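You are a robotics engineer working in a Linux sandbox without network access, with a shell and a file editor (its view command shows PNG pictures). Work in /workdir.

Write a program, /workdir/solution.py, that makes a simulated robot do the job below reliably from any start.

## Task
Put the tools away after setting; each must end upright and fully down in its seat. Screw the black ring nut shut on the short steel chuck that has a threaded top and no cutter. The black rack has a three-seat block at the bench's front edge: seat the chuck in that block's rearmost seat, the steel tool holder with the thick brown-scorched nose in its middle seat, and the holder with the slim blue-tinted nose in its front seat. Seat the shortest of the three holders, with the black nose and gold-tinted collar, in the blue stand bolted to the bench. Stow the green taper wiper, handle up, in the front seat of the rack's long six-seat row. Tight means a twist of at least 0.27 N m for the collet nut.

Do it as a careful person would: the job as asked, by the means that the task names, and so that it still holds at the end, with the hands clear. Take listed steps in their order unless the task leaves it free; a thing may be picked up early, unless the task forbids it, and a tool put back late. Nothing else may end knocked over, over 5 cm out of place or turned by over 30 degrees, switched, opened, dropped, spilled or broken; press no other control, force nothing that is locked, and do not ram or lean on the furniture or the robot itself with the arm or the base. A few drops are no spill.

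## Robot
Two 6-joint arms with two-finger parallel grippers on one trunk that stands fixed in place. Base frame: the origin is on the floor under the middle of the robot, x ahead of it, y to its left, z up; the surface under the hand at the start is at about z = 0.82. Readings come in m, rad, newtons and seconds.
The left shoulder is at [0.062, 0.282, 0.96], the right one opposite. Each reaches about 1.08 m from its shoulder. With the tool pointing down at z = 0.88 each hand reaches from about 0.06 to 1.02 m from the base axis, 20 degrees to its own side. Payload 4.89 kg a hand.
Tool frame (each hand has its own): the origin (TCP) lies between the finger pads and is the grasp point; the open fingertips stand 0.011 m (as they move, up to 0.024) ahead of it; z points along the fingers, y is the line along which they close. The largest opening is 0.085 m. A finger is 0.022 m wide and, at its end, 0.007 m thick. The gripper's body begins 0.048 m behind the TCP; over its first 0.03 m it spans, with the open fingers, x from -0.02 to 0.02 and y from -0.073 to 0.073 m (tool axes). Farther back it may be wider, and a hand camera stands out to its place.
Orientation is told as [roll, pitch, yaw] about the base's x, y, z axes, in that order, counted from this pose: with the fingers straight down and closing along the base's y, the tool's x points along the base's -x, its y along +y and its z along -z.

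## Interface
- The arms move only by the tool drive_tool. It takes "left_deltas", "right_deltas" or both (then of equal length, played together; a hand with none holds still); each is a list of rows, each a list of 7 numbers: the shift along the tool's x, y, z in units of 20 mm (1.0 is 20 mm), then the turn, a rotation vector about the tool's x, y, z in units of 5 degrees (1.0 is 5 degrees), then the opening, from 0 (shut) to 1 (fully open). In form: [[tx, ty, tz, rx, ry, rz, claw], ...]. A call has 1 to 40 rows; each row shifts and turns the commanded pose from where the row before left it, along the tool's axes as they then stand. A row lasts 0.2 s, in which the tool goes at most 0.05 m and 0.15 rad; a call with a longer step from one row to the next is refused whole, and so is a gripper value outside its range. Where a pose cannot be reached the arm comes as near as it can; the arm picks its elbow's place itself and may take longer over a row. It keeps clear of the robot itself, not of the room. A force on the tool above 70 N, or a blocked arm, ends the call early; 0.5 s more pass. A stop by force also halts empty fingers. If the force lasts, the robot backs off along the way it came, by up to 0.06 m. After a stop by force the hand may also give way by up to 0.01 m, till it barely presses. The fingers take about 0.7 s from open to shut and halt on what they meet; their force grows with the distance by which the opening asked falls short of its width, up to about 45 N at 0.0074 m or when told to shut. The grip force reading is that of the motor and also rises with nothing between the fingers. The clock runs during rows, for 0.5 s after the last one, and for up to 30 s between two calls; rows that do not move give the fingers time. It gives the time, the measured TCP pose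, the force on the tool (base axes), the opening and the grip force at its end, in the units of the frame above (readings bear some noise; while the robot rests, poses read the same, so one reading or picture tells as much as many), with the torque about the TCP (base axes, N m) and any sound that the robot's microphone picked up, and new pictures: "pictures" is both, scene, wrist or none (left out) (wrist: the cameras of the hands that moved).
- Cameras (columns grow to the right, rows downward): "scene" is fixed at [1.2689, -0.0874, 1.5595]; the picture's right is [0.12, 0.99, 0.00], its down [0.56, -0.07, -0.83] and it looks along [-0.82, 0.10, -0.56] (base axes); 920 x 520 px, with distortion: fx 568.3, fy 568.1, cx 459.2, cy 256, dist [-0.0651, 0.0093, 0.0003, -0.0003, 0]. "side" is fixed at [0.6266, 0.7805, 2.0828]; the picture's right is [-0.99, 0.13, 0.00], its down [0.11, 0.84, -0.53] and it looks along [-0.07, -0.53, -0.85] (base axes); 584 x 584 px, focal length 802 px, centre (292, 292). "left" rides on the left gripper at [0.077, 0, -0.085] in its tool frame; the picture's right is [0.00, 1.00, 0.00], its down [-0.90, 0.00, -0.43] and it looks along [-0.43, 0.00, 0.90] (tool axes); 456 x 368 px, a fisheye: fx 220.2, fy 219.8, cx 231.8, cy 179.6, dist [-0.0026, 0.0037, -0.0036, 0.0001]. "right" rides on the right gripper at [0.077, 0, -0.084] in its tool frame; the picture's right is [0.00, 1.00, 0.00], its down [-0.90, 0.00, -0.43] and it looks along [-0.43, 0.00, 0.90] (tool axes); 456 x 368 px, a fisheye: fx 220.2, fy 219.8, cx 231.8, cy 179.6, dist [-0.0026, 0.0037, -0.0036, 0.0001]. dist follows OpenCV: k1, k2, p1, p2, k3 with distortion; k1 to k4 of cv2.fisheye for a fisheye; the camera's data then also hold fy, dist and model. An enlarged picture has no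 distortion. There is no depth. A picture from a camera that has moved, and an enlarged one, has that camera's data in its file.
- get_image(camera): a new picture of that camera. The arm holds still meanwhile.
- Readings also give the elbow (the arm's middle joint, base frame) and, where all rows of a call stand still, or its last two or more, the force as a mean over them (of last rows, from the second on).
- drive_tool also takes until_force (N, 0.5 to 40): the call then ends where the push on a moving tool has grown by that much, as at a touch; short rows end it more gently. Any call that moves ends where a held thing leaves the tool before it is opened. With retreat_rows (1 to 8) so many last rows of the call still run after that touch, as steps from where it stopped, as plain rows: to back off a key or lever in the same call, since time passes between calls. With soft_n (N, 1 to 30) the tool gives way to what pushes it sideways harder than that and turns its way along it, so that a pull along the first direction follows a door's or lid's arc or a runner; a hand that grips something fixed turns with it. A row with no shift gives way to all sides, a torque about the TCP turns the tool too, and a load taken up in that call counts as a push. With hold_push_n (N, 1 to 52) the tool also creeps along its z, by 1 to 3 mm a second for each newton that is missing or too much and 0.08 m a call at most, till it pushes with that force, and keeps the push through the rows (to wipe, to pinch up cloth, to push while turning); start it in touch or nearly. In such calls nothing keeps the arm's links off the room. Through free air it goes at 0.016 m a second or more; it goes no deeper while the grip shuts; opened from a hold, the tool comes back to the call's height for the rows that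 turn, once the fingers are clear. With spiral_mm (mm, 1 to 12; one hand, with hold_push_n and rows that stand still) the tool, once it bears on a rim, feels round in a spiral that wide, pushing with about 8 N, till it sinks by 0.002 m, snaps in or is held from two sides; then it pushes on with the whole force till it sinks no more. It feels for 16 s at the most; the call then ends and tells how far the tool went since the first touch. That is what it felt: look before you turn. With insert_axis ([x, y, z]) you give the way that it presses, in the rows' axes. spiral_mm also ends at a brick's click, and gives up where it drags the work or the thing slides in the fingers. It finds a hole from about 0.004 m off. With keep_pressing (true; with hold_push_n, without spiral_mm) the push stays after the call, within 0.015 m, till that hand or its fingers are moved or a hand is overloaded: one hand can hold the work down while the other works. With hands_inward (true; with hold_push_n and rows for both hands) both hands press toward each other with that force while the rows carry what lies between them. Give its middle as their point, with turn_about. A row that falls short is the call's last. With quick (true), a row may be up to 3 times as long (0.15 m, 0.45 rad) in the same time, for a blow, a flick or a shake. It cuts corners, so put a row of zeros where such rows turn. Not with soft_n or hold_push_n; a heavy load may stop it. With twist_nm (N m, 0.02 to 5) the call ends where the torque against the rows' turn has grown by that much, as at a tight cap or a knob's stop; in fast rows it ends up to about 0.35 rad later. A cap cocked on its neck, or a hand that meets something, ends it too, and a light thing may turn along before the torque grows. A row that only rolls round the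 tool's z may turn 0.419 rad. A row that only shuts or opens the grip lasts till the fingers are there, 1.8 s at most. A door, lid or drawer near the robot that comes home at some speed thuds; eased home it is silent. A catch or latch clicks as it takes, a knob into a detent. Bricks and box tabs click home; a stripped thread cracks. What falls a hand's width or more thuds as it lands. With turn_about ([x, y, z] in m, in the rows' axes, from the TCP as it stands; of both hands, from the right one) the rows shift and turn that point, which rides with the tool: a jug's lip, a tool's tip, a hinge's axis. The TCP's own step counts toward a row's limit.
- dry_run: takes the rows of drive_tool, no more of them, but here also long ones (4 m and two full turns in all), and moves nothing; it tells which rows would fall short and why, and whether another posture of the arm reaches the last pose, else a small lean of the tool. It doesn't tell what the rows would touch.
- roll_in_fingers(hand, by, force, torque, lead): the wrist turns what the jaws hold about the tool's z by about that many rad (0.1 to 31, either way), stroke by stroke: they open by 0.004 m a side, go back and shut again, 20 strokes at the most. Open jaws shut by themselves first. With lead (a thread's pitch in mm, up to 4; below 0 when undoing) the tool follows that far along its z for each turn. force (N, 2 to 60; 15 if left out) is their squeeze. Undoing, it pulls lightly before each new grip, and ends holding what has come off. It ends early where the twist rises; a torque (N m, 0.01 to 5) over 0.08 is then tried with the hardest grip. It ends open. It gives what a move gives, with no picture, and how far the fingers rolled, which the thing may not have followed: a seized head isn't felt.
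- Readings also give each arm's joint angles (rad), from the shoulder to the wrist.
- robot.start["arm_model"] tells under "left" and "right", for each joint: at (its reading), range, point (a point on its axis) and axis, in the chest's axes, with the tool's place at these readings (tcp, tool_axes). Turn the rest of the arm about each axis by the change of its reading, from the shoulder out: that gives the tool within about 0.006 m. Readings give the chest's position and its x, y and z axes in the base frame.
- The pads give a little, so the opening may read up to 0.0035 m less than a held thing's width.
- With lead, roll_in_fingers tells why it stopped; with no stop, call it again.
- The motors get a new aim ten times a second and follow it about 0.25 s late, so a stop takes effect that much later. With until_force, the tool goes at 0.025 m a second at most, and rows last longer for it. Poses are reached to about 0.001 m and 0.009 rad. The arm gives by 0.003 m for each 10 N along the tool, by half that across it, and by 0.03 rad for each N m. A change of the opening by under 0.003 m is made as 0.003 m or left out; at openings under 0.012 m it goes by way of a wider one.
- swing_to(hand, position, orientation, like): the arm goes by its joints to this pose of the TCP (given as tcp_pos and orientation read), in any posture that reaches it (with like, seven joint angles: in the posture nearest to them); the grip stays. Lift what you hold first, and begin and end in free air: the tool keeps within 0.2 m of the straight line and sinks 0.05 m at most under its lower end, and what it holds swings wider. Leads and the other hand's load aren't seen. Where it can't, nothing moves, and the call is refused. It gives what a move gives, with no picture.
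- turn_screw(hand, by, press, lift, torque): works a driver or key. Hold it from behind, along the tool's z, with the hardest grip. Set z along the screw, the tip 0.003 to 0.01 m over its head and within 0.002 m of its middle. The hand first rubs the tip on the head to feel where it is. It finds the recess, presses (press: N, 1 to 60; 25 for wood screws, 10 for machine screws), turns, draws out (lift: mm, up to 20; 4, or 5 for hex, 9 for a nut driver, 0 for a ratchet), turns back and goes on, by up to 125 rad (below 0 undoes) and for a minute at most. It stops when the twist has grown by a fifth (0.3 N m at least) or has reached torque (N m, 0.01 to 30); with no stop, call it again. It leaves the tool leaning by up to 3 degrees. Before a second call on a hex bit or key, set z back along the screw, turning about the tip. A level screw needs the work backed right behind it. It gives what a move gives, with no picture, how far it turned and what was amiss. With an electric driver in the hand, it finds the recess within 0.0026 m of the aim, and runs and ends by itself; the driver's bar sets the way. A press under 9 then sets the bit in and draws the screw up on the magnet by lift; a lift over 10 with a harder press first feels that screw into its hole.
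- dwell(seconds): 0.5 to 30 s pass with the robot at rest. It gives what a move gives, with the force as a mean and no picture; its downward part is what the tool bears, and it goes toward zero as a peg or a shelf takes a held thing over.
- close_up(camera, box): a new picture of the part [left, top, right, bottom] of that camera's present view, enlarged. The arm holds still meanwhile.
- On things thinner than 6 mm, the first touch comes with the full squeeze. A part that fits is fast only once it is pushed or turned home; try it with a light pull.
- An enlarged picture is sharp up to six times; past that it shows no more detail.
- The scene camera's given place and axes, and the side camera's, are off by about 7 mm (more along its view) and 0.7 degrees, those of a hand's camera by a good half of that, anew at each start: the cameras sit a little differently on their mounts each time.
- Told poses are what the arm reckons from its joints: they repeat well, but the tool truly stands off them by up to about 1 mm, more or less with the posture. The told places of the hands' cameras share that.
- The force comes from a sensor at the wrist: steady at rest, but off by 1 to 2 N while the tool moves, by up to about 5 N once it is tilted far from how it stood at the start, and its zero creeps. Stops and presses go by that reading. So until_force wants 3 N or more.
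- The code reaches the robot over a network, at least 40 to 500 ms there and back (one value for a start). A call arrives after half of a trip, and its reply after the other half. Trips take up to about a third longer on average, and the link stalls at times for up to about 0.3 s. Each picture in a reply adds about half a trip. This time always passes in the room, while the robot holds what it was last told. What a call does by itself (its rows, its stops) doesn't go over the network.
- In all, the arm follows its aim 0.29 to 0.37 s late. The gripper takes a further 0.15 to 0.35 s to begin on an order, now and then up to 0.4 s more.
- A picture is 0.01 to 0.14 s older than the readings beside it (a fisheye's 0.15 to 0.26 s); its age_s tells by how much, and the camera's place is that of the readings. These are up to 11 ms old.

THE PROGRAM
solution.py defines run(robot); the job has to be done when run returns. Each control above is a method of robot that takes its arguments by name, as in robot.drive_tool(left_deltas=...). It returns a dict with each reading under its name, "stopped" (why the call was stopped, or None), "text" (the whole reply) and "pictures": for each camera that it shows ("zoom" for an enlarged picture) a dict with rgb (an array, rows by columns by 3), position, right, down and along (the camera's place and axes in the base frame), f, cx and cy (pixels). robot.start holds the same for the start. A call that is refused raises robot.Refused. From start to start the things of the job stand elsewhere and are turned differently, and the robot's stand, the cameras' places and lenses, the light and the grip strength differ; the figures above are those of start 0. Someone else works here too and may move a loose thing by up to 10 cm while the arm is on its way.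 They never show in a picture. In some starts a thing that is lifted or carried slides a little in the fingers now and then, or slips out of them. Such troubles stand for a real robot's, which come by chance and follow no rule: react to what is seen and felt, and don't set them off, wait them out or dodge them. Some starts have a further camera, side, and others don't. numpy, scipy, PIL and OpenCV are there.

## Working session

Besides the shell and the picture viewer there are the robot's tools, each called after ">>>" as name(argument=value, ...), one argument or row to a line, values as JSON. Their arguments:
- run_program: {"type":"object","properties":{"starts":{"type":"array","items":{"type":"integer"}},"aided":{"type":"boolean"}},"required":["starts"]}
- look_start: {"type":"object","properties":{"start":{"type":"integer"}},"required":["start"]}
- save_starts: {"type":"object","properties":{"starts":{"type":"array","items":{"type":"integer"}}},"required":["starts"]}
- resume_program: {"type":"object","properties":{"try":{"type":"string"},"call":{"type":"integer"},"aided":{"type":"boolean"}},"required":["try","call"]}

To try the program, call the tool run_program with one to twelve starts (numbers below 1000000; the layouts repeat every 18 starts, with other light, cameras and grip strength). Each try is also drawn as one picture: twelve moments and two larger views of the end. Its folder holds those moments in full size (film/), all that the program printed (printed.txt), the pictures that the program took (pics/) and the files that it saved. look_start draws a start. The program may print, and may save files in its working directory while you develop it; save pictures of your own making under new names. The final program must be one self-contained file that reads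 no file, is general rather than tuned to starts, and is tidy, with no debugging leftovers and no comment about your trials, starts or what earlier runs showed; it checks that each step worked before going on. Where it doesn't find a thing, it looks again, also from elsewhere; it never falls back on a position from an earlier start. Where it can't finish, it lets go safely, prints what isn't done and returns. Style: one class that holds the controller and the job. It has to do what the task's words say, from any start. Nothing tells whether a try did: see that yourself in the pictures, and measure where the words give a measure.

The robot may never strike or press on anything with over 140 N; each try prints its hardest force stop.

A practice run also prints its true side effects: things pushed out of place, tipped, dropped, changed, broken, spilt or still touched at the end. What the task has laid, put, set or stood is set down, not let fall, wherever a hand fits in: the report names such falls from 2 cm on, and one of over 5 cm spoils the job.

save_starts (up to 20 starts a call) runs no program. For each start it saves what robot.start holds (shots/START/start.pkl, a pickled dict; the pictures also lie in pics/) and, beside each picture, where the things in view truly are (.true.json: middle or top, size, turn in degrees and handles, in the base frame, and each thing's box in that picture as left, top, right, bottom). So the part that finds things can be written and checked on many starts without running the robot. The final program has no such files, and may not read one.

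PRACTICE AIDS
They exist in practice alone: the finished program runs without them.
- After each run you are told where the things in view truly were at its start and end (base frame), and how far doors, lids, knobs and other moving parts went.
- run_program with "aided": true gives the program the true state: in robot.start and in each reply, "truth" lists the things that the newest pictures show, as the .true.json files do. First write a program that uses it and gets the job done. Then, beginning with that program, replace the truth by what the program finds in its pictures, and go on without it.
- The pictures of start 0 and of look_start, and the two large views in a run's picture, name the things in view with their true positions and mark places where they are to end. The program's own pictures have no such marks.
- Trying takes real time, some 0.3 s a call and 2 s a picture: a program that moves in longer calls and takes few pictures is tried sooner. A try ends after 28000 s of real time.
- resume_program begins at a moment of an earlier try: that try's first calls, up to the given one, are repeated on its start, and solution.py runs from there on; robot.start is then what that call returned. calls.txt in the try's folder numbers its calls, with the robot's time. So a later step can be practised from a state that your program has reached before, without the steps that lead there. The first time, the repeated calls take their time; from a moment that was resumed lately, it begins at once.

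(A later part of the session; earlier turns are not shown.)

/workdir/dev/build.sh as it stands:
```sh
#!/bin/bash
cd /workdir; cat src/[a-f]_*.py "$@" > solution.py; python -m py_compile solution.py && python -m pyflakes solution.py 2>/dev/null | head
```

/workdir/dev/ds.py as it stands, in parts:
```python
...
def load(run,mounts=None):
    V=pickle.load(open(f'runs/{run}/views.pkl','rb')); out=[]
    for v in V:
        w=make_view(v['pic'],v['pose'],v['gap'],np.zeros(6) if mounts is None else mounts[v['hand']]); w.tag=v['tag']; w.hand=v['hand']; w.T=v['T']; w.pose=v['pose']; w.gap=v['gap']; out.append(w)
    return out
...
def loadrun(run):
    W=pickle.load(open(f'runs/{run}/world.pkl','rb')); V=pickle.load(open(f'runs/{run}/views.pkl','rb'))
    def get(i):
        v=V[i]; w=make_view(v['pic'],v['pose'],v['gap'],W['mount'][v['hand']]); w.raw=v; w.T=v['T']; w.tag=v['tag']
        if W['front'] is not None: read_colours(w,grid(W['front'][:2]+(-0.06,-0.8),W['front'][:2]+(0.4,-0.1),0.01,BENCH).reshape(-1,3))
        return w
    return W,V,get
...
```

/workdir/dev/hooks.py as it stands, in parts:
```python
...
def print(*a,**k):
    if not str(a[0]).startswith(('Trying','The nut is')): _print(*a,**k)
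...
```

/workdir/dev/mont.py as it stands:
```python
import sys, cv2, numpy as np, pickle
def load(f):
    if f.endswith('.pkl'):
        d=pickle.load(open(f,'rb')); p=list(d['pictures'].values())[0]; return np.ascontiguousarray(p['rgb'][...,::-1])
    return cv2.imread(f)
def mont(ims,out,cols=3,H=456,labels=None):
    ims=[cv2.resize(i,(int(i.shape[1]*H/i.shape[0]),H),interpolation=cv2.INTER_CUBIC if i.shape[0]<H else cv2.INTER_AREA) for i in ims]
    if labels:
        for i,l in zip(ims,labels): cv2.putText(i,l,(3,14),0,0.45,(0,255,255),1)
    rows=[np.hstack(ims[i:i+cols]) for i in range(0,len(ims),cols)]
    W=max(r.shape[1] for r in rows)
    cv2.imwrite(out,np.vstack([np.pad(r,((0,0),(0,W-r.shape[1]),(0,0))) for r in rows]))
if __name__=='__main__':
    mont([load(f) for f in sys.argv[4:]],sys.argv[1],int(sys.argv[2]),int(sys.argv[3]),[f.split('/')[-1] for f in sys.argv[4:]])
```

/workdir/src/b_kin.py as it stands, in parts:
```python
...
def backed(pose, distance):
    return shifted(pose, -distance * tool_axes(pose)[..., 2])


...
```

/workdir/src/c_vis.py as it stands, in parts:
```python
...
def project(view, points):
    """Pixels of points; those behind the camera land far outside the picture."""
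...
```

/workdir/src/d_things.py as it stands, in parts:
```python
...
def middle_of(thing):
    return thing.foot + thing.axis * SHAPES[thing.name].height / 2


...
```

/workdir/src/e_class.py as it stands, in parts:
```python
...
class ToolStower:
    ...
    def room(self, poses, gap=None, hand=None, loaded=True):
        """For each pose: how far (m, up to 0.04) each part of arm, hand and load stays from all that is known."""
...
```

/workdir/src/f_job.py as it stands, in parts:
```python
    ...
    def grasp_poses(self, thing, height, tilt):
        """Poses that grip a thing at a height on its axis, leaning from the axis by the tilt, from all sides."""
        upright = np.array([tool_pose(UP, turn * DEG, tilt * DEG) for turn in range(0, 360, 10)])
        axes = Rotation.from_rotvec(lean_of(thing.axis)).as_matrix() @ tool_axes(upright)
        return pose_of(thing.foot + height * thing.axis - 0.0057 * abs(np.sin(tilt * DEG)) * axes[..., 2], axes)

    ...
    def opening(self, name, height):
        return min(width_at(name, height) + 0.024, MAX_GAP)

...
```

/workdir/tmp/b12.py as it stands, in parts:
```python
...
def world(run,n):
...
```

>>> run_program(
  starts=[50,51,52,53,54,55,56,57,58,59],
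  aided=true,
)

```text
start 50: the program ran to its end; ended at 672 s after 280 calls; force stops 0; side effects: taper wiper on the floor; chuck/cap was dropped, not set down; taper wiper was dropped, not set down; picture: runs/024_start50/film.png
truly, at the start (base frame, m): collet chuck middle [0.72, 0.07, 0.882], turned -90.0 degrees; taper wiper middle [0.423, 0.074, 0.873], turned 126.0 degrees; rack seat 7 top [0.47, 0.405, 1.008], turned -90.0 degrees; rack seat 3 top [0.654, 0.267, 1.008], turned -90.0 degrees; tool holder middle [0.513, -0.399, 0.907], turned -165.0 degrees; rack seat 2 top [0.549, 0.261, 1.008], turned -90.0 degrees; tool holder middle [0.505, -0.195, 0.912], turned 11.0 degrees; rack seat 1 top [0.462, 0.253, 1.008], turned -90.0 degrees; tool holder middle [0.542, -0.061, 0.897], turned 127.0 degrees; assembly stand top [0.72, 0.07, 0.832], turned -90.0 degrees
truly, at the end (base frame, m): collet chuck middle [0.654, 0.266, 1.057], turned -86.0 degrees; taper wiper middle [0.533, -0.045, 0.026], turned -169.0 degrees; rack seat 7 top [0.47, 0.405, 1.008], turned -90.0 degrees; rack seat 3 top [0.654, 0.267, 1.008], turned -90.0 degrees; tool holder middle [0.549, 0.261, 1.095], turned -75.0 degrees; rack seat 2 top [0.549, 0.261, 1.008], turned -90.0 degrees; tool holder middle [0.463, 0.254, 1.1], turned 81.0 degrees; rack seat 1 top [0.462, 0.253, 1.008], turned -90.0 degrees; tool holder middle [0.721, 0.07, 0.91], turned 127.0 degrees; assembly stand top [0.72, 0.07, 0.832], turned -90.0 degrees
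Not done: seating the taper wiper (the taper wiper was not found).
#60 DROP nut; T0.47; #215 DROP wiper; LOST wiper [0.533, -0.045, 0.026]; #267 taper wiper was not found

start 51: the program ran to its end; ended at 611 s after 289 calls; force stops 0; side effects: none; picture: runs/024_start51/film.png
truly, at the start (base frame, m): collet chuck middle [0.72, 0.07, 0.882], turned -90.0 degrees; taper wiper middle [0.485, 0.068, 0.873], turned -127.0 degrees; rack seat 7 top [0.47, 0.405, 1.008], turned -90.0 degrees; rack seat 3 top [0.654, 0.267, 1.008], turned -90.0 degrees; tool holder middle [0.531, -0.422, 0.907], turned 161.0 degrees; rack seat 2 top [0.549, 0.261, 1.008], turned -90.0 degrees; tool holder middle [0.521, -0.184, 0.912], turned 120.0 degrees; rack seat 1 top [0.462, 0.253, 1.008], turned -90.0 degrees; tool holder middle [0.53, -0.06, 0.897], turned -87.0 degrees; assembly stand top [0.72, 0.07, 0.832], turned -90.0 degrees
truly, at the end (base frame, m): collet chuck middle [0.654, 0.267, 1.057], turned -89.0 degrees; taper wiper middle [0.47, 0.405, 1.064], turned -117.0 degrees; rack seat 7 top [0.47, 0.405, 1.008], turned -90.0 degrees; rack seat 3 top [0.654, 0.267, 1.008], turned -90.0 degrees; tool holder middle [0.549, 0.262, 1.095], turned -109.0 degrees; rack seat 2 top [0.549, 0.261, 1.008], turned -90.0 degrees; tool holder middle [0.462, 0.254, 1.1], turned -170.0 degrees; rack seat 1 top [0.462, 0.253, 1.008], turned -90.0 degrees; tool holder middle [0.721, 0.07, 0.91], turned -122.0 degrees; assembly stand top [0.72, 0.07, 0.832], turned -90.0 degrees
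All is put away.
#60 DROP nut; T0.42; #190 DROP black; black@90; drag; black@90

start 52: the program ran to its end; ended at 638 s after 298 calls; force stops 0; side effects: holder was dropped, not set down; chuck/cap was dropped, not set down; picture: runs/024_start52/film.png
truly, at the start (base frame, m): collet chuck middle [0.77, 0.07, 0.882], turned -90.0 degrees; taper wiper middle [0.631, 0.092, 0.873], turned 47.0 degrees; rack seat 7 top [0.52, 0.405, 1.008], turned -90.0 degrees; rack seat 3 top [0.704, 0.267, 1.008], turned -90.0 degrees; tool holder middle [0.579, -0.354, 0.907], turned -122.0 degrees; rack seat 2 top [0.599, 0.261, 1.008], turned -90.0 degrees; tool holder middle [0.561, -0.153, 0.912], turned 13.0 degrees; rack seat 1 top [0.512, 0.253, 1.008], turned -90.0 degrees; tool holder middle [0.582, -0.048, 0.897], turned -152.0 degrees; assembly stand top [0.77, 0.07, 0.832], turned -90.0 degrees; collet nut middle [0.67, -0.15, 0.831], turned -90.0 degrees; tube cap middle [0.75, -0.27, 0.906], turned -90.0 degrees
truly, at the end (base frame, m): collet chuck middle [0.704, 0.267, 1.057], turned -86.0 degrees; taper wiper middle [0.52, 0.404, 1.064], turned 49.0 degrees; rack seat 7 top [0.52, 0.405, 1.008], turned -90.0 degrees; rack seat 3 top [0.704, 0.267, 1.008], turned -90.0 degrees; tool holder middle [0.6, 0.261, 1.095], turned -168.0 degrees; rack seat 2 top [0.599, 0.261, 1.008], turned -90.0 degrees; tool holder middle [0.512, 0.254, 1.1], turned 74.0 degrees; rack seat 1 top [0.512, 0.253, 1.008], turned -90.0 degrees; tool holder middle [0.771, 0.07, 0.91], turned -151.0 degrees; assembly stand top [0.77, 0.07, 0.832], turned -90.0 degrees
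All is put away.
#60 DROP nut; T0.49; #148 DROP brown; brown@101; brown@90; brown moved 0.02

start 53: the program ran to its end; ended at 806 s after 402 calls; force stops 0; side effects: none; picture: runs/024_start53/film.png
truly, at the start (base frame, m): collet chuck middle [0.77, 0.02, 0.882], turned -90.0 degrees; taper wiper middle [0.655, -0.036, 0.873], turned -84.0 degrees; rack seat 7 top [0.52, 0.355, 1.008], turned -90.0 degrees; rack seat 3 top [0.704, 0.217, 1.008], turned -90.0 degrees; tool holder middle [0.593, -0.328, 0.907], turned -135.0 degrees; rack seat 2 top [0.599, 0.211, 1.008], turned -90.0 degrees; tool holder middle [0.59, -0.2, 0.912], turned 66.0 degrees; rack seat 1 top [0.512, 0.203, 1.008], turned -90.0 degrees; tool holder middle [0.545, -0.092, 0.897], turned -25.0 degrees; assembly stand top [0.77, 0.02, 0.832], turned -90.0 degrees
truly, at the end (base frame, m): collet chuck middle [0.704, 0.217, 1.057], turned -87.0 degrees; taper wiper middle [0.52, 0.354, 1.064], turned -54.0 degrees; rack seat 7 top [0.52, 0.355, 1.008], turned -90.0 degrees; rack seat 3 top [0.704, 0.217, 1.008], turned -90.0 degrees; tool holder middle [0.6, 0.211, 1.095], turned -65.0 degrees; rack seat 2 top [0.599, 0.211, 1.008], turned -90.0 degrees; tool holder middle [0.512, 0.204, 1.1], turned 116.0 degrees; rack seat 1 top [0.512, 0.203, 1.008], turned -90.0 degrees; tool holder middle [0.771, 0.02, 0.91], turned 4.0 degrees; assembly stand top [0.77, 0.02, 0.832], turned -90.0 degrees
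truly, parts that move: bench scale tare button slides from 0 (shut) to 2 (open) mm: -0 at the start, -0 to -0 on the way, -0 at the end
All is put away.
#60 rows must be a list of 1 to 40 entries; EXC Refused; T0.54; #201 DROP black; black@90; drag; #218 black-nosed holder is hemmed in; black@90; drag; #233 black-nosed holder is hemmed in; black@90; drag; #248 black-nosed holder is hemmed in; black@90; drag; #263 black-nosed holder is hemmed in; black@91; drag; #278 black-nosed holder is hemmed in; black@90; drag; #293 black-nosed holder is hemmed in; black@90; black@90

start 54: the program ran to its end; ended at 971 s after 354 calls; force stops 0; side effects: none; picture: runs/024_start54/film.png
truly, at the start (base frame, m): collet chuck middle [0.72, 0.12, 0.882], turned -90.0 degrees; taper wiper middle [0.467, 0.138, 0.873], turned 21.0 degrees; rack seat 7 top [0.47, 0.455, 1.008], turned -90.0 degrees; rack seat 3 top [0.654, 0.317, 1.008], turned -90.0 degrees; tool holder middle [0.523, -0.378, 0.907], turned 161.0 degrees; rack seat 2 top [0.549, 0.311, 1.008], turned -90.0 degrees; tool holder middle [0.513, -0.161, 0.912], turned 80.0 degrees; rack seat 1 top [0.462, 0.303, 1.008], turned -90.0 degrees; tool holder middle [0.546, 0.008, 0.897], turned 134.0 degrees; assembly stand top [0.72, 0.12, 0.832], turned -90.0 degrees
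truly, at the end (base frame, m): collet chuck middle [0.662, 0.056, 0.866], turned -2.0 degrees; taper wiper middle [0.471, 0.455, 1.064], turned 28.0 degrees; rack seat 7 top [0.47, 0.455, 1.008], turned -90.0 degrees; rack seat 3 top [0.654, 0.317, 1.008], turned -90.0 degrees; tool holder middle [0.549, 0.311, 1.095], turned -101.0 degrees; rack seat 2 top [0.549, 0.311, 1.008], turned -90.0 degrees; tool holder middle [0.463, 0.304, 1.1], turned 141.0 degrees; rack seat 1 top [0.462, 0.303, 1.008], turned -90.0 degrees; tool holder middle [0.719, 0.12, 0.91], turned 96.0 degrees
truly, parts that move: main switch turns from 0 (shut) to 90 (open) degrees: 90 at the start, 90 to 90 on the way, 90 at the end; bench scale tare button slides from 0 (shut) to 2 (open) mm: -0 at the start, -0 to -0 on the way, -0 at the end; clamp switch turns from 0 (shut) to 90 (open) degrees: 0 at the start, 0 to 0 on the way, 0 at the end; measure button slides from 0 (shut) to 4 (open) mm: -0 at the start, -0 to -0 on the way, -0 at the end; runout button slides from 0 (shut) to 4 (open) mm: -0 at the start, -0 to -0 on the way, -0 at the end
Not done: seating the chuck (the chuck was not found).
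#61 DROP nut; T0.47; #124 DROP chuck; LOST chuck [0.706, 0.111, 0.902]; #227 chuck was not found; #291 arm got stuck on its way

start 55: the program ran to its end; ended at 865 s after 368 calls; force stops 0; side effects: none; picture: runs/024_start55/film.png
truly, at the start (base frame, m): collet chuck middle [0.72, 0.02, 0.882], turned -90.0 degrees; taper wiper middle [0.615, 0.004, 0.873], turned 161.0 degrees; rack seat 7 top [0.47, 0.355, 1.008], turned -90.0 degrees; rack seat 3 top [0.654, 0.217, 1.008], turned -90.0 degrees; tool holder middle [0.523, -0.465, 0.907], turned 117.0 degrees; rack seat 2 top [0.549, 0.211, 1.008], turned -90.0 degrees; tool holder middle [0.506, -0.244, 0.912], turned -88.0 degrees; rack seat 1 top [0.462, 0.203, 1.008], turned -90.0 degrees; tool holder middle [0.495, -0.11, 0.897], turned -90.0 degrees; assembly stand top [0.72, 0.02, 0.832], turned -90.0 degrees
truly, at the end (base frame, m): collet chuck middle [0.654, 0.216, 1.057], turned 60.0 degrees; taper wiper middle [0.471, 0.355, 1.064], turned 178.0 degrees; rack seat 7 top [0.47, 0.355, 1.008], turned -90.0 degrees; rack seat 3 top [0.654, 0.217, 1.008], turned -90.0 degrees; tool holder middle [0.549, 0.211, 1.095], turned -143.0 degrees; rack seat 2 top [0.549, 0.211, 1.008], turned -90.0 degrees; tool holder middle [0.462, 0.204, 1.1], turned -18.0 degrees; rack seat 1 top [0.462, 0.203, 1.008], turned -90.0 degrees; tool holder middle [0.719, 0.02, 0.91], turned -89.0 degrees; assembly stand top [0.72, 0.02, 0.832], turned -90.0 degrees
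truly, parts that move: bench scale tare button slides from 0 (shut) to 2 (open) mm: -0 at the start, -0 to -0 on the way, -0 at the end
All is put away.
#62 DROP nut; nut@180; nut@180; drag; nut@180; nut@90; T0.47; #206 DROP chuck; chuck@90; #231 arm got stuck on its way; wiper moved 0.08

start 56: the program ran to its end; ended at 1070 s after 444 calls; force stops 0; side effects: tube tipped; tube was pushed out of place; chuck/cap was dropped, not set down; picture: runs/024_start56/film.png
truly, at the start (base frame, m): collet chuck middle [0.82, 0.12, 0.882], turned -90.0 degrees; taper wiper middle [0.654, 0.13, 0.873], turned -13.0 degrees; rack seat 7 top [0.57, 0.455, 1.008], turned -90.0 degrees; rack seat 3 top [0.754, 0.317, 1.008], turned -90.0 degrees; tool holder middle [0.612, -0.263, 0.907], turned 101.0 degrees; rack seat 2 top [0.649, 0.311, 1.008], turned -90.0 degrees; tool holder middle [0.621, -0.135, 0.912], turned 101.0 degrees; rack seat 1 top [0.562, 0.303, 1.008], turned -90.0 degrees; tool holder middle [0.614, -0.022, 0.897], turned 133.0 degrees; assembly stand top [0.82, 0.12, 0.832], turned -90.0 degrees
truly, at the end (base frame, m): collet chuck middle [0.754, 0.316, 1.057], turned 139.0 degrees; taper wiper middle [0.57, 0.455, 1.064], turned -9.0 degrees; rack seat 7 top [0.57, 0.455, 1.008], turned -90.0 degrees; rack seat 3 top [0.754, 0.317, 1.008], turned -90.0 degrees; tool holder middle [0.649, 0.31, 1.095], turned 180.0 degrees; rack seat 2 top [0.649, 0.311, 1.008], turned -90.0 degrees; tool holder middle [0.562, 0.304, 1.1], turned 84.0 degrees; rack seat 1 top [0.562, 0.303, 1.008], turned -90.0 degrees; tool holder middle [0.821, 0.12, 0.91], turned 124.0 degrees; assembly stand top [0.82, 0.12, 0.832], turned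 -90.0 degrees
truly, parts that move: bench scale tare button slides from 0 (shut) to 2 (open) mm: -0 at the start, -0 to -0 on the way, -0 at the end; measure button slides from 0 (shut) to 4 (open) mm: -0 at the start, -0 to -0 on the way, -0 at the end
All is put away.
#59 DROP nut; T0.49; #123 DROP chuck; chuck@91; drag; #145 no room to grip chuck; chuck@90; drag; #163 chuck is hemmed in; chuck@90; drag; chuck@91; #201 chuck slipped; chuck@90; #245 chuck slid; #305 blue-nosed holder slipped; blue@84; #379 black-nosed holder slipped

start 57: the program ran to its end; ended at 974 s after 425 calls; force stops 0; side effects: holder on the floor; picture: runs/024_start57/film.png
truly, at the start (base frame, m): collet chuck middle [0.72, 0.12, 0.882], turned -90.0 degrees; taper wiper middle [0.576, 0.123, 0.873], turned 111.0 degrees; rack seat 7 top [0.47, 0.455, 1.008], turned -90.0 degrees; rack seat 3 top [0.654, 0.317, 1.008], turned -90.0 degrees; tool holder middle [0.509, -0.265, 0.907], turned 47.0 degrees; rack seat 2 top [0.549, 0.311, 1.008], turned -90.0 degrees; tool holder middle [0.526, -0.122, 0.912], turned -99.0 degrees; rack seat 1 top [0.462, 0.303, 1.008], turned -90.0 degrees; tool holder middle [0.535, 0.003, 0.897], turned -52.0 degrees; assembly stand top [0.72, 0.12, 0.832], turned -90.0 degrees
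truly, at the end (base frame, m): collet chuck middle [0.655, 0.317, 1.057], turned -90.0 degrees; taper wiper middle [0.47, 0.455, 1.064], turned 158.0 degrees; rack seat 7 top [0.47, 0.455, 1.008], turned -90.0 degrees; rack seat 3 top [0.654, 0.317, 1.008], turned -90.0 degrees; tool holder middle [-0.091, -0.29, 0.031], turned 120.0 degrees; rack seat 2 top [0.549, 0.311, 1.008], turned -90.0 degrees; tool holder middle [0.463, 0.304, 1.1], turned 27.0 degrees; rack seat 1 top [0.462, 0.303, 1.008], turned -90.0 degrees; tool holder middle [0.72, 0.12, 0.91], turned -72.0 degrees; assembly stand top [0.72, 0.12, 0.832], turned -90.0 degrees
Not done: seating the brown-nosed holder (the brown-nosed holder was not found).
#57 collet nut slipped; #77 collet nut slipped; T0.46; #164 brown-nosed holder slipped; LOST brown [-0.091, -0.29, 0.031]; #217 brown-nosed holder was not found; #234 blue-nosed holder slipped; #252 blue-nosed holder slipped; blue@90; #305 blue-nosed holder slid; #344 DROP black; #389 taper wiper slid

start 58: the program ran to its end; ended at 627 s after 297 calls; force stops 0; side effects: none; picture: runs/024_start58/film.png
truly, at the start (base frame, m): collet chuck middle [0.77, 0.07, 0.882], turned -90.0 degrees; taper wiper middle [0.537, 0.096, 0.873], turned -161.0 degrees; rack seat 7 top [0.52, 0.405, 1.008], turned -90.0 degrees; rack seat 3 top [0.704, 0.267, 1.008], turned -90.0 degrees; tool holder middle [0.57, -0.419, 0.907], turned -68.0 degrees; rack seat 2 top [0.599, 0.261, 1.008], turned -90.0 degrees; tool holder middle [0.559, -0.175, 0.912], turned -69.0 degrees; rack seat 1 top [0.512, 0.253, 1.008], turned -90.0 degrees; tool holder middle [0.562, -0.079, 0.897], turned 164.0 degrees; assembly stand top [0.77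, 0.07, 0.832], turned -90.0 degrees
truly, at the end (base frame, m): collet chuck middle [0.77, 0.07, 0.882], turned -90.0 degrees; taper wiper middle [0.52, 0.405, 1.064], turned -161.0 degrees; rack seat 7 top [0.52, 0.405, 1.008], turned -90.0 degrees; rack seat 3 top [0.704, 0.267, 1.008], turned -90.0 degrees; tool holder middle [0.599, 0.26, 1.095], turned 22.0 degrees; rack seat 2 top [0.599, 0.261, 1.008], turned -90.0 degrees; tool holder middle [0.513, 0.253, 1.1], turned -9.0 degrees; rack seat 1 top [0.512, 0.253, 1.008], turned -90.0 degrees; tool holder middle [0.562, -0.079, 0.897], turned 164.0 degrees; assembly stand top [0.77, 0.07, 0.832], turned -90.0 degrees
Not done: screwing the nut shut (no room to grip the collet nut).
Not done: seating the chuck (its nut is not shut).
Not done: seating the black-nosed holder (its seat is taken by the chuck).
#60 DROP nut; drag; #95 no room to grip collet nut; drag; #107 no room to grip collet nut; drag; #117 no room to grip collet nut; drag; #127 no room to grip collet nut; drag; #137 no room to grip collet nut; drag; #147 no room to grip collet nut; drag; #157 no room to grip collet nut; drag; #167 no room to grip collet nut; drag; #177 no room to grip collet nut; drag; #187 no room to grip collet nut; drag; #197 no room to grip collet nut; drag; #207 no room to grip collet nut; drag; #217 no room to grip collet nut; #262 its seat is taken by chuck

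start 59: the program ran to its end; ended at 1780 s after 827 calls; force stops 10, the hardest at 77 N; side effects: none; picture: runs/024_start59/film.png
truly, at the start (base frame, m): collet chuck middle [0.77, 0.07, 0.882], turned -90.0 degrees; taper wiper middle [0.539, 0.07, 0.873], turned -6.0 degrees; rack seat 7 top [0.52, 0.405, 1.008], turned -90.0 degrees; rack seat 3 top [0.704, 0.267, 1.008], turned -90.0 degrees; tool holder middle [0.557, -0.393, 0.907], turned 169.0 degrees; rack seat 2 top [0.599, 0.261, 1.008], turned -90.0 degrees; tool holder middle [0.585, -0.175, 0.912], turned 12.0 degrees; rack seat 1 top [0.512, 0.253, 1.008], turned -90.0 degrees; tool holder middle [0.599, -0.079, 0.897], turned 177.0 degrees; assembly stand top [0.77, 0.07, 0.832], turned -90.0 degrees
truly, at the end (base frame, m): collet chuck middle [0.77, 0.069, 0.882], turned -49.0 degrees; taper wiper middle [0.52, 0.404, 1.064], turned -5.0 degrees; rack seat 7 top [0.52, 0.405, 1.008], turned -90.0 degrees; rack seat 3 top [0.704, 0.267, 1.008], turned -90.0 degrees; tool holder middle [0.599, 0.261, 1.095], turned -101.0 degrees; rack seat 2 top [0.599, 0.261, 1.008], turned -90.0 degrees; tool holder middle [0.513, 0.253, 1.1], turned 73.0 degrees; rack seat 1 top [0.512, 0.253, 1.008], turned -90.0 degrees; tool holder middle [0.623, -0.049, 0.897], turned 162.0 degrees; assembly stand top [0.77, 0.07, 0.832], turned -90.0 degrees
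Not done: seating the chuck (the chuck was not found).
Not done: seating the black-nosed holder (the arm got stuck on its way).
#60 DROP nut; T0.51; #122 DROP chuck; LOST chuck [0.761, 0.059, 0.901]; #202 chuck was not found; #294 black-nosed holder did not go down into its s; #344 black-nosed holder did not go down into its s; #392 black-nosed holder did not go down into its s; black@91; #433 black-nosed holder slipped; black@90; #516 black-nosed holder did not go down into its s; black moved 0.06; #545 black-nosed holder slipped; black moved 0.08; #578 arm got stuck on its way; black moved 0.05; #607 arm got stuck on its way; #637 arm got stuck on its way; #694 arm got stuck on its way; #718 black-nosed holder slipped; #744 arm got stuck on its way; #770 arm got stuck on its way; #792 arm got stuck on its way
```

```bash
cd /workdir; cat > tmp/d6.py <<'E'
exec(open('dev/ds.py').read())
ims=[]
for run,n,name in (('024_start54',124,'chuck'),('024_start59',122,'chuck'),('024_start58',86,'nut'),('024_start53',201,'black')):
    W,V,get=loadrun(run)
    idx=[i for i,v in enumerate(V) if v['n']>n and v['tag']=='look_around<locate'][:2]
    for i in idx:
        v=get(i); t=V[idx[1]]['T'][name]; print(run,i,t)
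        im=(255*(v.rgb[...,::-1]/255)**0.7).astype('u1').copy()
        c=project(v,np.array(t['centre']))
        ims.append(cv2.resize(cv2.getRectSubPix(im,(170,170),tuple(map(float,c))),None,fx=2,fy=2,interpolation=cv2.INTER_CUBIC))
cv2.imwrite('tmp/m.png',np.vstack([np.hstack(ims[i:i+4]) for i in (0,4)]))
E
python tmp/d6.py; grep "located nut" runs/024_start58/log.txt | head -4; grep -B3 "stuck" runs/024_start54/log.txt runs/024_start55/log.txt | cut -c1-330;  grep -B5 -A1 "brown-nosed holder slipped" runs/024_start57/log.txt | cut -c1-250
```

```text
024_start54 36 {'name': 'collet chuck', 'centre': [0.706, 0.111, 0.902], 'size': [0.063, 0.063, 0.098], 'yaw': -89.0, 'tilt': 26, 'foot_top_z': [0.838, 0.965]}
024_start54 37 {'name': 'collet chuck', 'centre': [0.706, 0.111, 0.902], 'size': [0.063, 0.063, 0.098], 'yaw': -89.0, 'tilt': 26, 'foot_top_z': [0.838, 0.965]}
024_start59 36 {'name': 'collet chuck', 'centre': [0.761, 0.059, 0.901], 'size': [0.063, 0.063, 0.098], 'yaw': -99.0, 'tilt': 22, 'foot_top_z': [0.84, 0.963]}
024_start59 37 {'name': 'collet chuck', 'centre': [0.761, 0.059, 0.901], 'size': [0.063, 0.063, 0.098], 'yaw': -99.0, 'tilt': 22, 'foot_top_z': [0.84, 0.963]}
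024_start58 37 {'name': 'collet nut', 'centre': [0.723, -0.094, 0.831], 'size': [0.05, 0.05, 0.022], 'yaw': -85.0, 'tilt': 0, 'foot_top_z': [0.82, 0.842]}
024_start58 38 {'name': 'collet nut', 'centre': [0.723, -0.094, 0.831], 'size': [0.05, 0.05, 0.022], 'yaw': -85.0, 'tilt': 0, 'foot_top_z': [0.82, 0.842]}
024_start53 58 {'name': 'tool holder', 'centre': [0.779, -0.076, 0.852], 'size': [0.063, 0.063, 0.154], 'yaw': 104.0, 'tilt': 90, 'foot_top_z': [0.807, 0.896]}
024_start53 59 {'name': 'tool holder', 'centre': [0.779, -0.076, 0.852], 'size': [0.063, 0.063, 0.154], 'yaw': 104.0, 'tilt': 90, 'foot_top_z': [0.807, 0.896]}
#49 located nut [ 0.67 -0.15  0.82] [0. 0. 1.] 0.57 err [-0.2 -0.4  0.1] tilt 0.0 true 0
#95 located nut [ 0.722 -0.095  0.82 ] [0. 0. 1.] 0.55 err [-0.8 -0.8  0.1] tilt 0.0 true 0
#107 located nut [ 0.723 -0.094  0.82 ] [0. 0. 1.] 0.51 err [-0.1 -0.1  0.1] tilt 0.0 true 0
#117 located nut [ 0.723 -0.094  0.82 ] [0. 0. 1.] 0.51 err [-0.2 -0.2  0.1] tilt 0.0 true 0
runs/024_start54/log.txt-#289 held black shift [-0.  0. -0.] turn 0.0 err [6.6 9.  4.4] tilt 0.3 true 91
runs/024_start54/log.txt-   #290 t839 r 5  [0.7185, 0.116, 0.9963] [ -1.8 -44.1  51.4] F [-10.6, -9.8, 66.1] T [-1.51, 1.05, -0.2] gap 0.0312 38.2 
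runs/024_start54/log.txt-   #291 t840 r 1  [0.7186, 0.1154, 0.9963] [ -1.4 -44.4  51.3] F [-7.6, -12.5, 60.9] T [-1.56, 0.69, -0.16] gap 0.0312 38.4 
runs/024_start54/log.txt:#291 MISHAP the arm got stuck on its way
--
runs/024_start55/log.txt-   #229 t569 l 1  [0.5414, 0.038, 0.947] [ -0.9 -53.1  30.6] F [0.0, 0.4, -10.7] T [0.02, -0.03, -0.03] gap 0.0628 43.8 
runs/024_start55/log.txt-   #230 t570 l 1  [0.5402, 0.0371, 0.9673] [ -0.3 -53.3  29.8] F [0.0, 0.1, -11.0] T [0.07, -0.04, -0.01] gap 0.0628 43.8 
runs/024_start55/log.txt-   #231 t571 l 1  [0.5406, 0.0373, 0.9801] [  0.2 -52.8  29.4] F [-0.1, 0.2, -10.5] T [0.02, 0.0, -0.02] gap 0.0628 44.2 
runs/024_start55/log.txt:#231 MISHAP the arm got stuck on its way
   #161 t352 r 1  [0.5065, -0.2621, 0.9223] [  0.5 -44.5 -40. ] F [-3.8, -2.1, 1.3] T [0.18, -0.11, 0.2] gap 0.0333 37.4 
   #162 t354 r 6  [0.5071, -0.2615, 0.9418] [  0.3 -44.5 -39.9] F [-1.3, -1.6, -11.4] T [0.08, -0.09, 0.19] gap 0.0333 37.9 
#163 look 48 look_at_held<look_at_held
#163 held brown shift [-1.2  1.2  1.2] turn 0.8 err [ 0.7  1.3 -0.5] tilt 0.8 true 1
   #164 t358 r 14  [0.5064, -0.261, 1.1699] [  0.3 -44.6 -39.9] F [-0.9, -1.2, -0.6] T [0.02, -0.1, 0.1] gap 0.0 25.3 stopped in row 13 (right hand): the held thing left the tool; the commanded pose is now th heard: thud
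#164 MISHAP the brown-nosed holder slipped in the fingers
   #166 t362 r 1  [0.5064, -0.2609, 1.17] [  0.3 -44.6 -39.9] F [-0.9, -1.2, -0.5] T [0.03, -0.09, 0.12] gap 0.05 0.0  heard: thud
```

View /workdir/tmp/m.png

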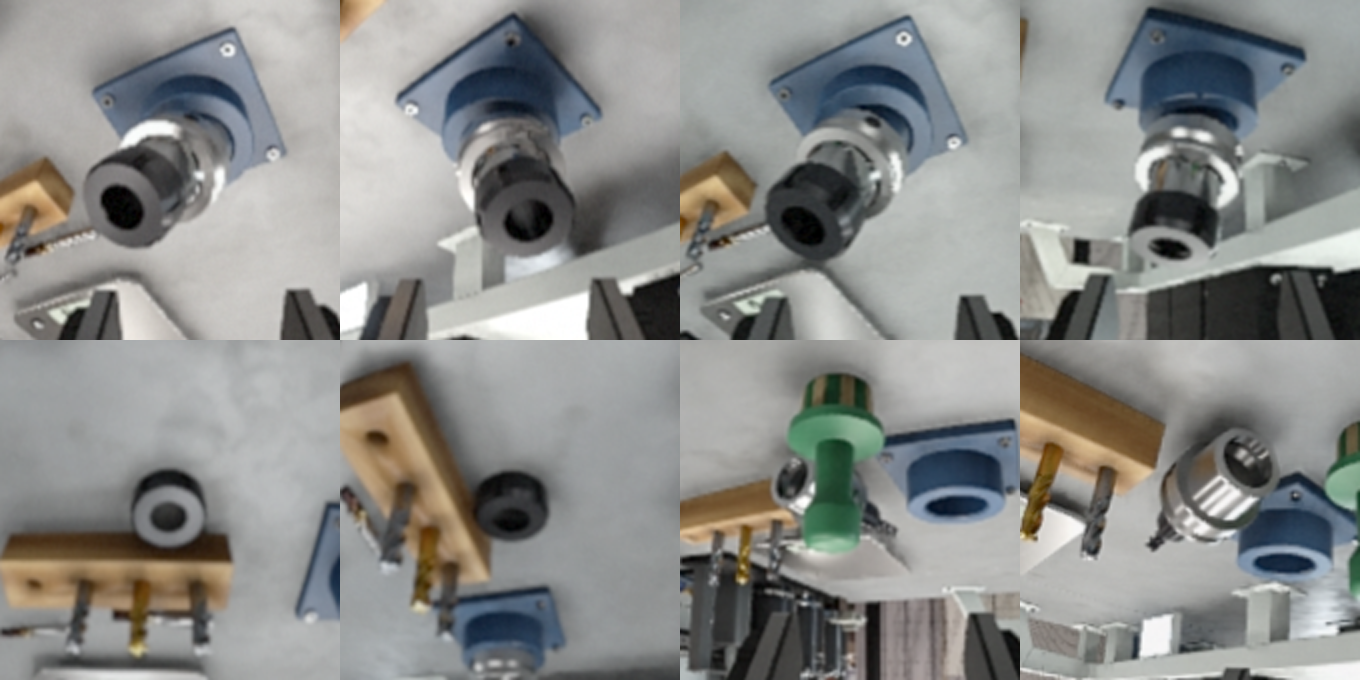

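```bash
cd /workdir; dev/build.sh; cat > tmp/d7.py <<'E'
exec(open('tmp/b12.py').read().split("if __name__")[0])
s=world('024_start58',100); th=s.things['nut']; print(th.foot)
H=s.heights; i=np.argmin(np.linalg.norm(s.cells[...,:2]-th.foot[:2],axis=2)); i=np.unravel_index(i,H.shape)
print((H[i[0]-3:i[0]+10,i[1]-9:i[1]+8]*100).astype(int))
for tilt in (0,15,30,45):
    poses=s.grasp_poses(th,0.024,tilt)
    R=np.array([s.room(backed(poses,b),s.opening('nut',0.024),'left')[0].min(1) for b in (0,0.025,0.05,0.1)]).min(0)
    print(tilt,R.max(),np.degrees(poses[R.argmax(),3:]))
s=world('024_start53',215); th=s.things['black']; print(th.foot,th.axis)
H=s.heights; i=np.argmin(np.linalg.norm(s.cells[...,:2]-middle_of(th)[:2],axis=2)); i=np.unravel_index(i,H.shape)
print((H[i[0]-9:i[0]+10,i[1]-12:i[1]+12]*100).astype(int))
E
python tmp/d7.py; grep "located\|MISHAP\|drag" runs/024_start56/log.txt | sed -n 4,24p | cut -c1-130; python - <<'E'
import pickle
V=pickle.load(open('/workdir/runs/024_start56/views.pkl','rb')); last=None
for i,v in enumerate(V):
    t=v['T'].get('end mill tube')
    if t and t!=last: print(i,v['n'],v['tag'],v['pose'].round(2),t['centre'],t['tilt']); last=t
E
```

```text
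[ 0.722 -0.095  0.82 ]
[[ 0  0  0  0  0  0  0  0  0  0  0  0  0  0  0  0  0]
 [ 0  0  0  0  0  0  0  0  0  0  0  0  0  0  0  0  0]
 [ 0  0  0  0  0  0  0  0  0  0  0  1  1  0  0  0  0]
 [ 0  0  0  0  0  0  0  0  0  0  0  0  0  0  0  0  0]
 [ 2  2  3  3  1  1  1  1  1  1  0  1  0  0  0  0  0]
 [ 5  5  6  3  4  4  4  3  3  3  3  3  3  3  2  0  0]
 [ 5  5  6  6  8 10  6  6  6  8  5  5  5  4  3  0  0]
 [ 5  5  6  8  9 10  8 10 10  8  9 10 10  4  3  0  0]
 [ 5  5  5 10 10  5  9  9 10  6  9 10  9  4  3  0  0]
 [ 5  6  4  8  6  5  8  6  6  6  5  8  9  4  3  0  0]
 [ 3  4  3  5  6  4  6  4  5  4  6  4  5  5  3  0  0]
 [ 3  3  3  3  5  3  3  4  4  4  4  4  4  4  1  0  0]
 [ 1  1  1  1  2  3  3  3  3  0  0  1  3  0  0  0  0]]
0 -0.0022773186058903036 [  0.  -0. 170.]
15 0.006131981141138467 [  0. -15.  10.]
30 0.004859282763768652 [  0. -30.  10.]
45 -0.008995027086285527 [  0. -45.  10.]
[ 0.706 -0.093  0.852] [ 0.971  0.238 -0.006]
[[ 0  0  0  0  0  0  0  0  0  0  0  0  0  0  0  0  0  0  0  0  0  0  0  0]
 [ 0  0  0  0  0  0  0  0  0  0  0  0  0  0  0  0  0  0  0  0  0  0  0  0]
 [ 0  0  0  0  0  0  0  0  0  0  0  0  0  0  0  0  0  0  0  0  0  0  0  0]
 [ 0  0  0  0  0  0  0  0  0  0  0  0  0  0  0  0  0  0  0  0  0  0  0  0]
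 [ 0  0  0  0  0  0  0  0  0  0  0  0  0  0  0  0  0  0  0  0  0  0  0  0]
 [ 4  5  5  4  4  4  4  0  0  0  0  0  0  0  0  0  0  0  0  0  0  0  0  0]
 [10 10 10 10 10  6  5  3  0  0  0  0  0  0  0  0  0  0  0  0  0  0  0  0]
 [10 10  9 10 10  6  5  3  1  0  0  0  0  0  0  0  0  0  0  0  0  0  0  0]
 [ 9  8  9  8  9  8  5  4  3  0  0  0  0  0  0  0  0  0  0  0  0  0  0  0]
 [ 6  8  9  8  9  8  6  4  3  0  0  0  0  0  0  0  0  0  0  0  0  0  0  0]
 [ 6  6  4  5  8  6  4  4  3  0  0  0  0  0  0  0  0  0  0  0  0  0  0  0]
 [ 4  3  4  5  5  1  2  3  2  0  0  0  0  0  0  0  0  0  0  0  0  0  0  0]
 [ 1  3  4  4  0  0  0  0  0  0  0  0  0  0  0  0  0  0  0  0  0  0  0  0]
 [ 1  2  3  3  3  3  3  3  3  2  0  0  0  0  0  0  0  0  0  0  0  0  0  0]
 [ 1  2  2  2  2  2  2  2  2  2  1  0  0  0  0  0  0  0  0  0  0  0  0  0]
 [ 0  0  0  0  0  1  1  1  1  1  0  0  0  0  0  0  0  0  0  0  0  0  0  0]
 [ 0  0  0  0  0  0  0  0  0  0  0  0  0  0  0  0  0  0  0  0  0  0  0  0]
 [ 0  0  0  0  0  0  0  0  0  0  0  0  0  0  0  0  0  0  0  0  0  0  0  0]
 [ 4  4  4  4  3  3  3  3  3  3  0  0  0  0  0  0  0  0  0  0  0  0  0  0]]
#111 located chuck [0.819 0.121 0.833] [-0.001 -0.007  1.   ] 0.51 err [-0.6  0.5  0.2] tilt 0.4 true 0
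#123 MISHAP DROP chuck
#145 located chuck [ 0.873 -0.268  0.852] [-0.977 -0.212 -0.018] 0.44 err [ 1.1 -0.3 -0.6] tilt 91.0 true 90
#145 drag
#145 MISHAP no room to grip the chuck
#154 located chuck [ 0.872 -0.268  0.852] [-0.978 -0.208 -0.006] 0.39 err [-0.4 -0.2 -0.5] tilt 90.3 true 90
#154 drag
#163 MISHAP the chuck is hemmed in
#174 located chuck [ 0.87  -0.262  0.852] [-0.964 -0.267 -0.004] 0.40 err [-0.7 -0.  -0.5] tilt 90.2 true 90
#174 drag
#190 located chuck [ 0.944 -0.233  0.852] [-0.97  -0.244 -0.012] 0.43 err [0.4 0.1 0.5] tilt 90.7 true 90
#201 MISHAP the chuck slipped in the fingers
#208 located chuck [ 0.722 -0.4    0.852] [-0.969 -0.249 -0.004] 0.46 err [-2.   0.1 -0.5] tilt 90.2 true 90
#230 located chuck [ 0.6   -0.418  0.82 ] [0. 0. 1.] 0.46 err [ 0.8 -0.  -0. ] tilt 0.0 true 0
#245 MISHAP the chuck slid in the fingers
#251 located chuck [ 0.596 -0.418  0.82 ] [0. 0. 1.] 0.46 err [-0.7 -0.1 -0. ] tilt 0.0 true 0
#273 located brown [ 0.613 -0.263  0.82 ] [0. 0. 1.] 0.35 err [ 1.3 -0.5 -0. ] tilt 0.0 true 0
#295 located blue [ 0.622 -0.136  0.82 ] [0. 0. 1.] 0.42 err [ 0.8 -0.9  0.5] tilt 0.0 true 0
#305 MISHAP the blue-nosed holder slipped in the fingers
#326 located blue [ 0.698 -0.129  0.848] [ 0.995 -0.014  0.098] 0.42 err [ 0.8 -0.5  0.1] tilt 84.4 true 84
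#348 located blue [ 0.689 -0.147  0.82 ] [0. 0. 1.] 0.48 err [ 2.  -0.8  0.5] tilt 0.0 true 0
14 33 look_from<overview [ 0.7  -0.13  1.21 -0.    0.    0.  ] [0.8, -0.22, 0.866] 0
47 158 recheck<recheck [ 0.71 -0.33  0.92  0.52 -0.72 -0.15] [0.945, -0.269, 0.834] 87
54 187 look_around<locate [ 0.79 -0.26  1.03 -0.   -0.61  0.22] [0.961, -0.262, 0.834] 87
```

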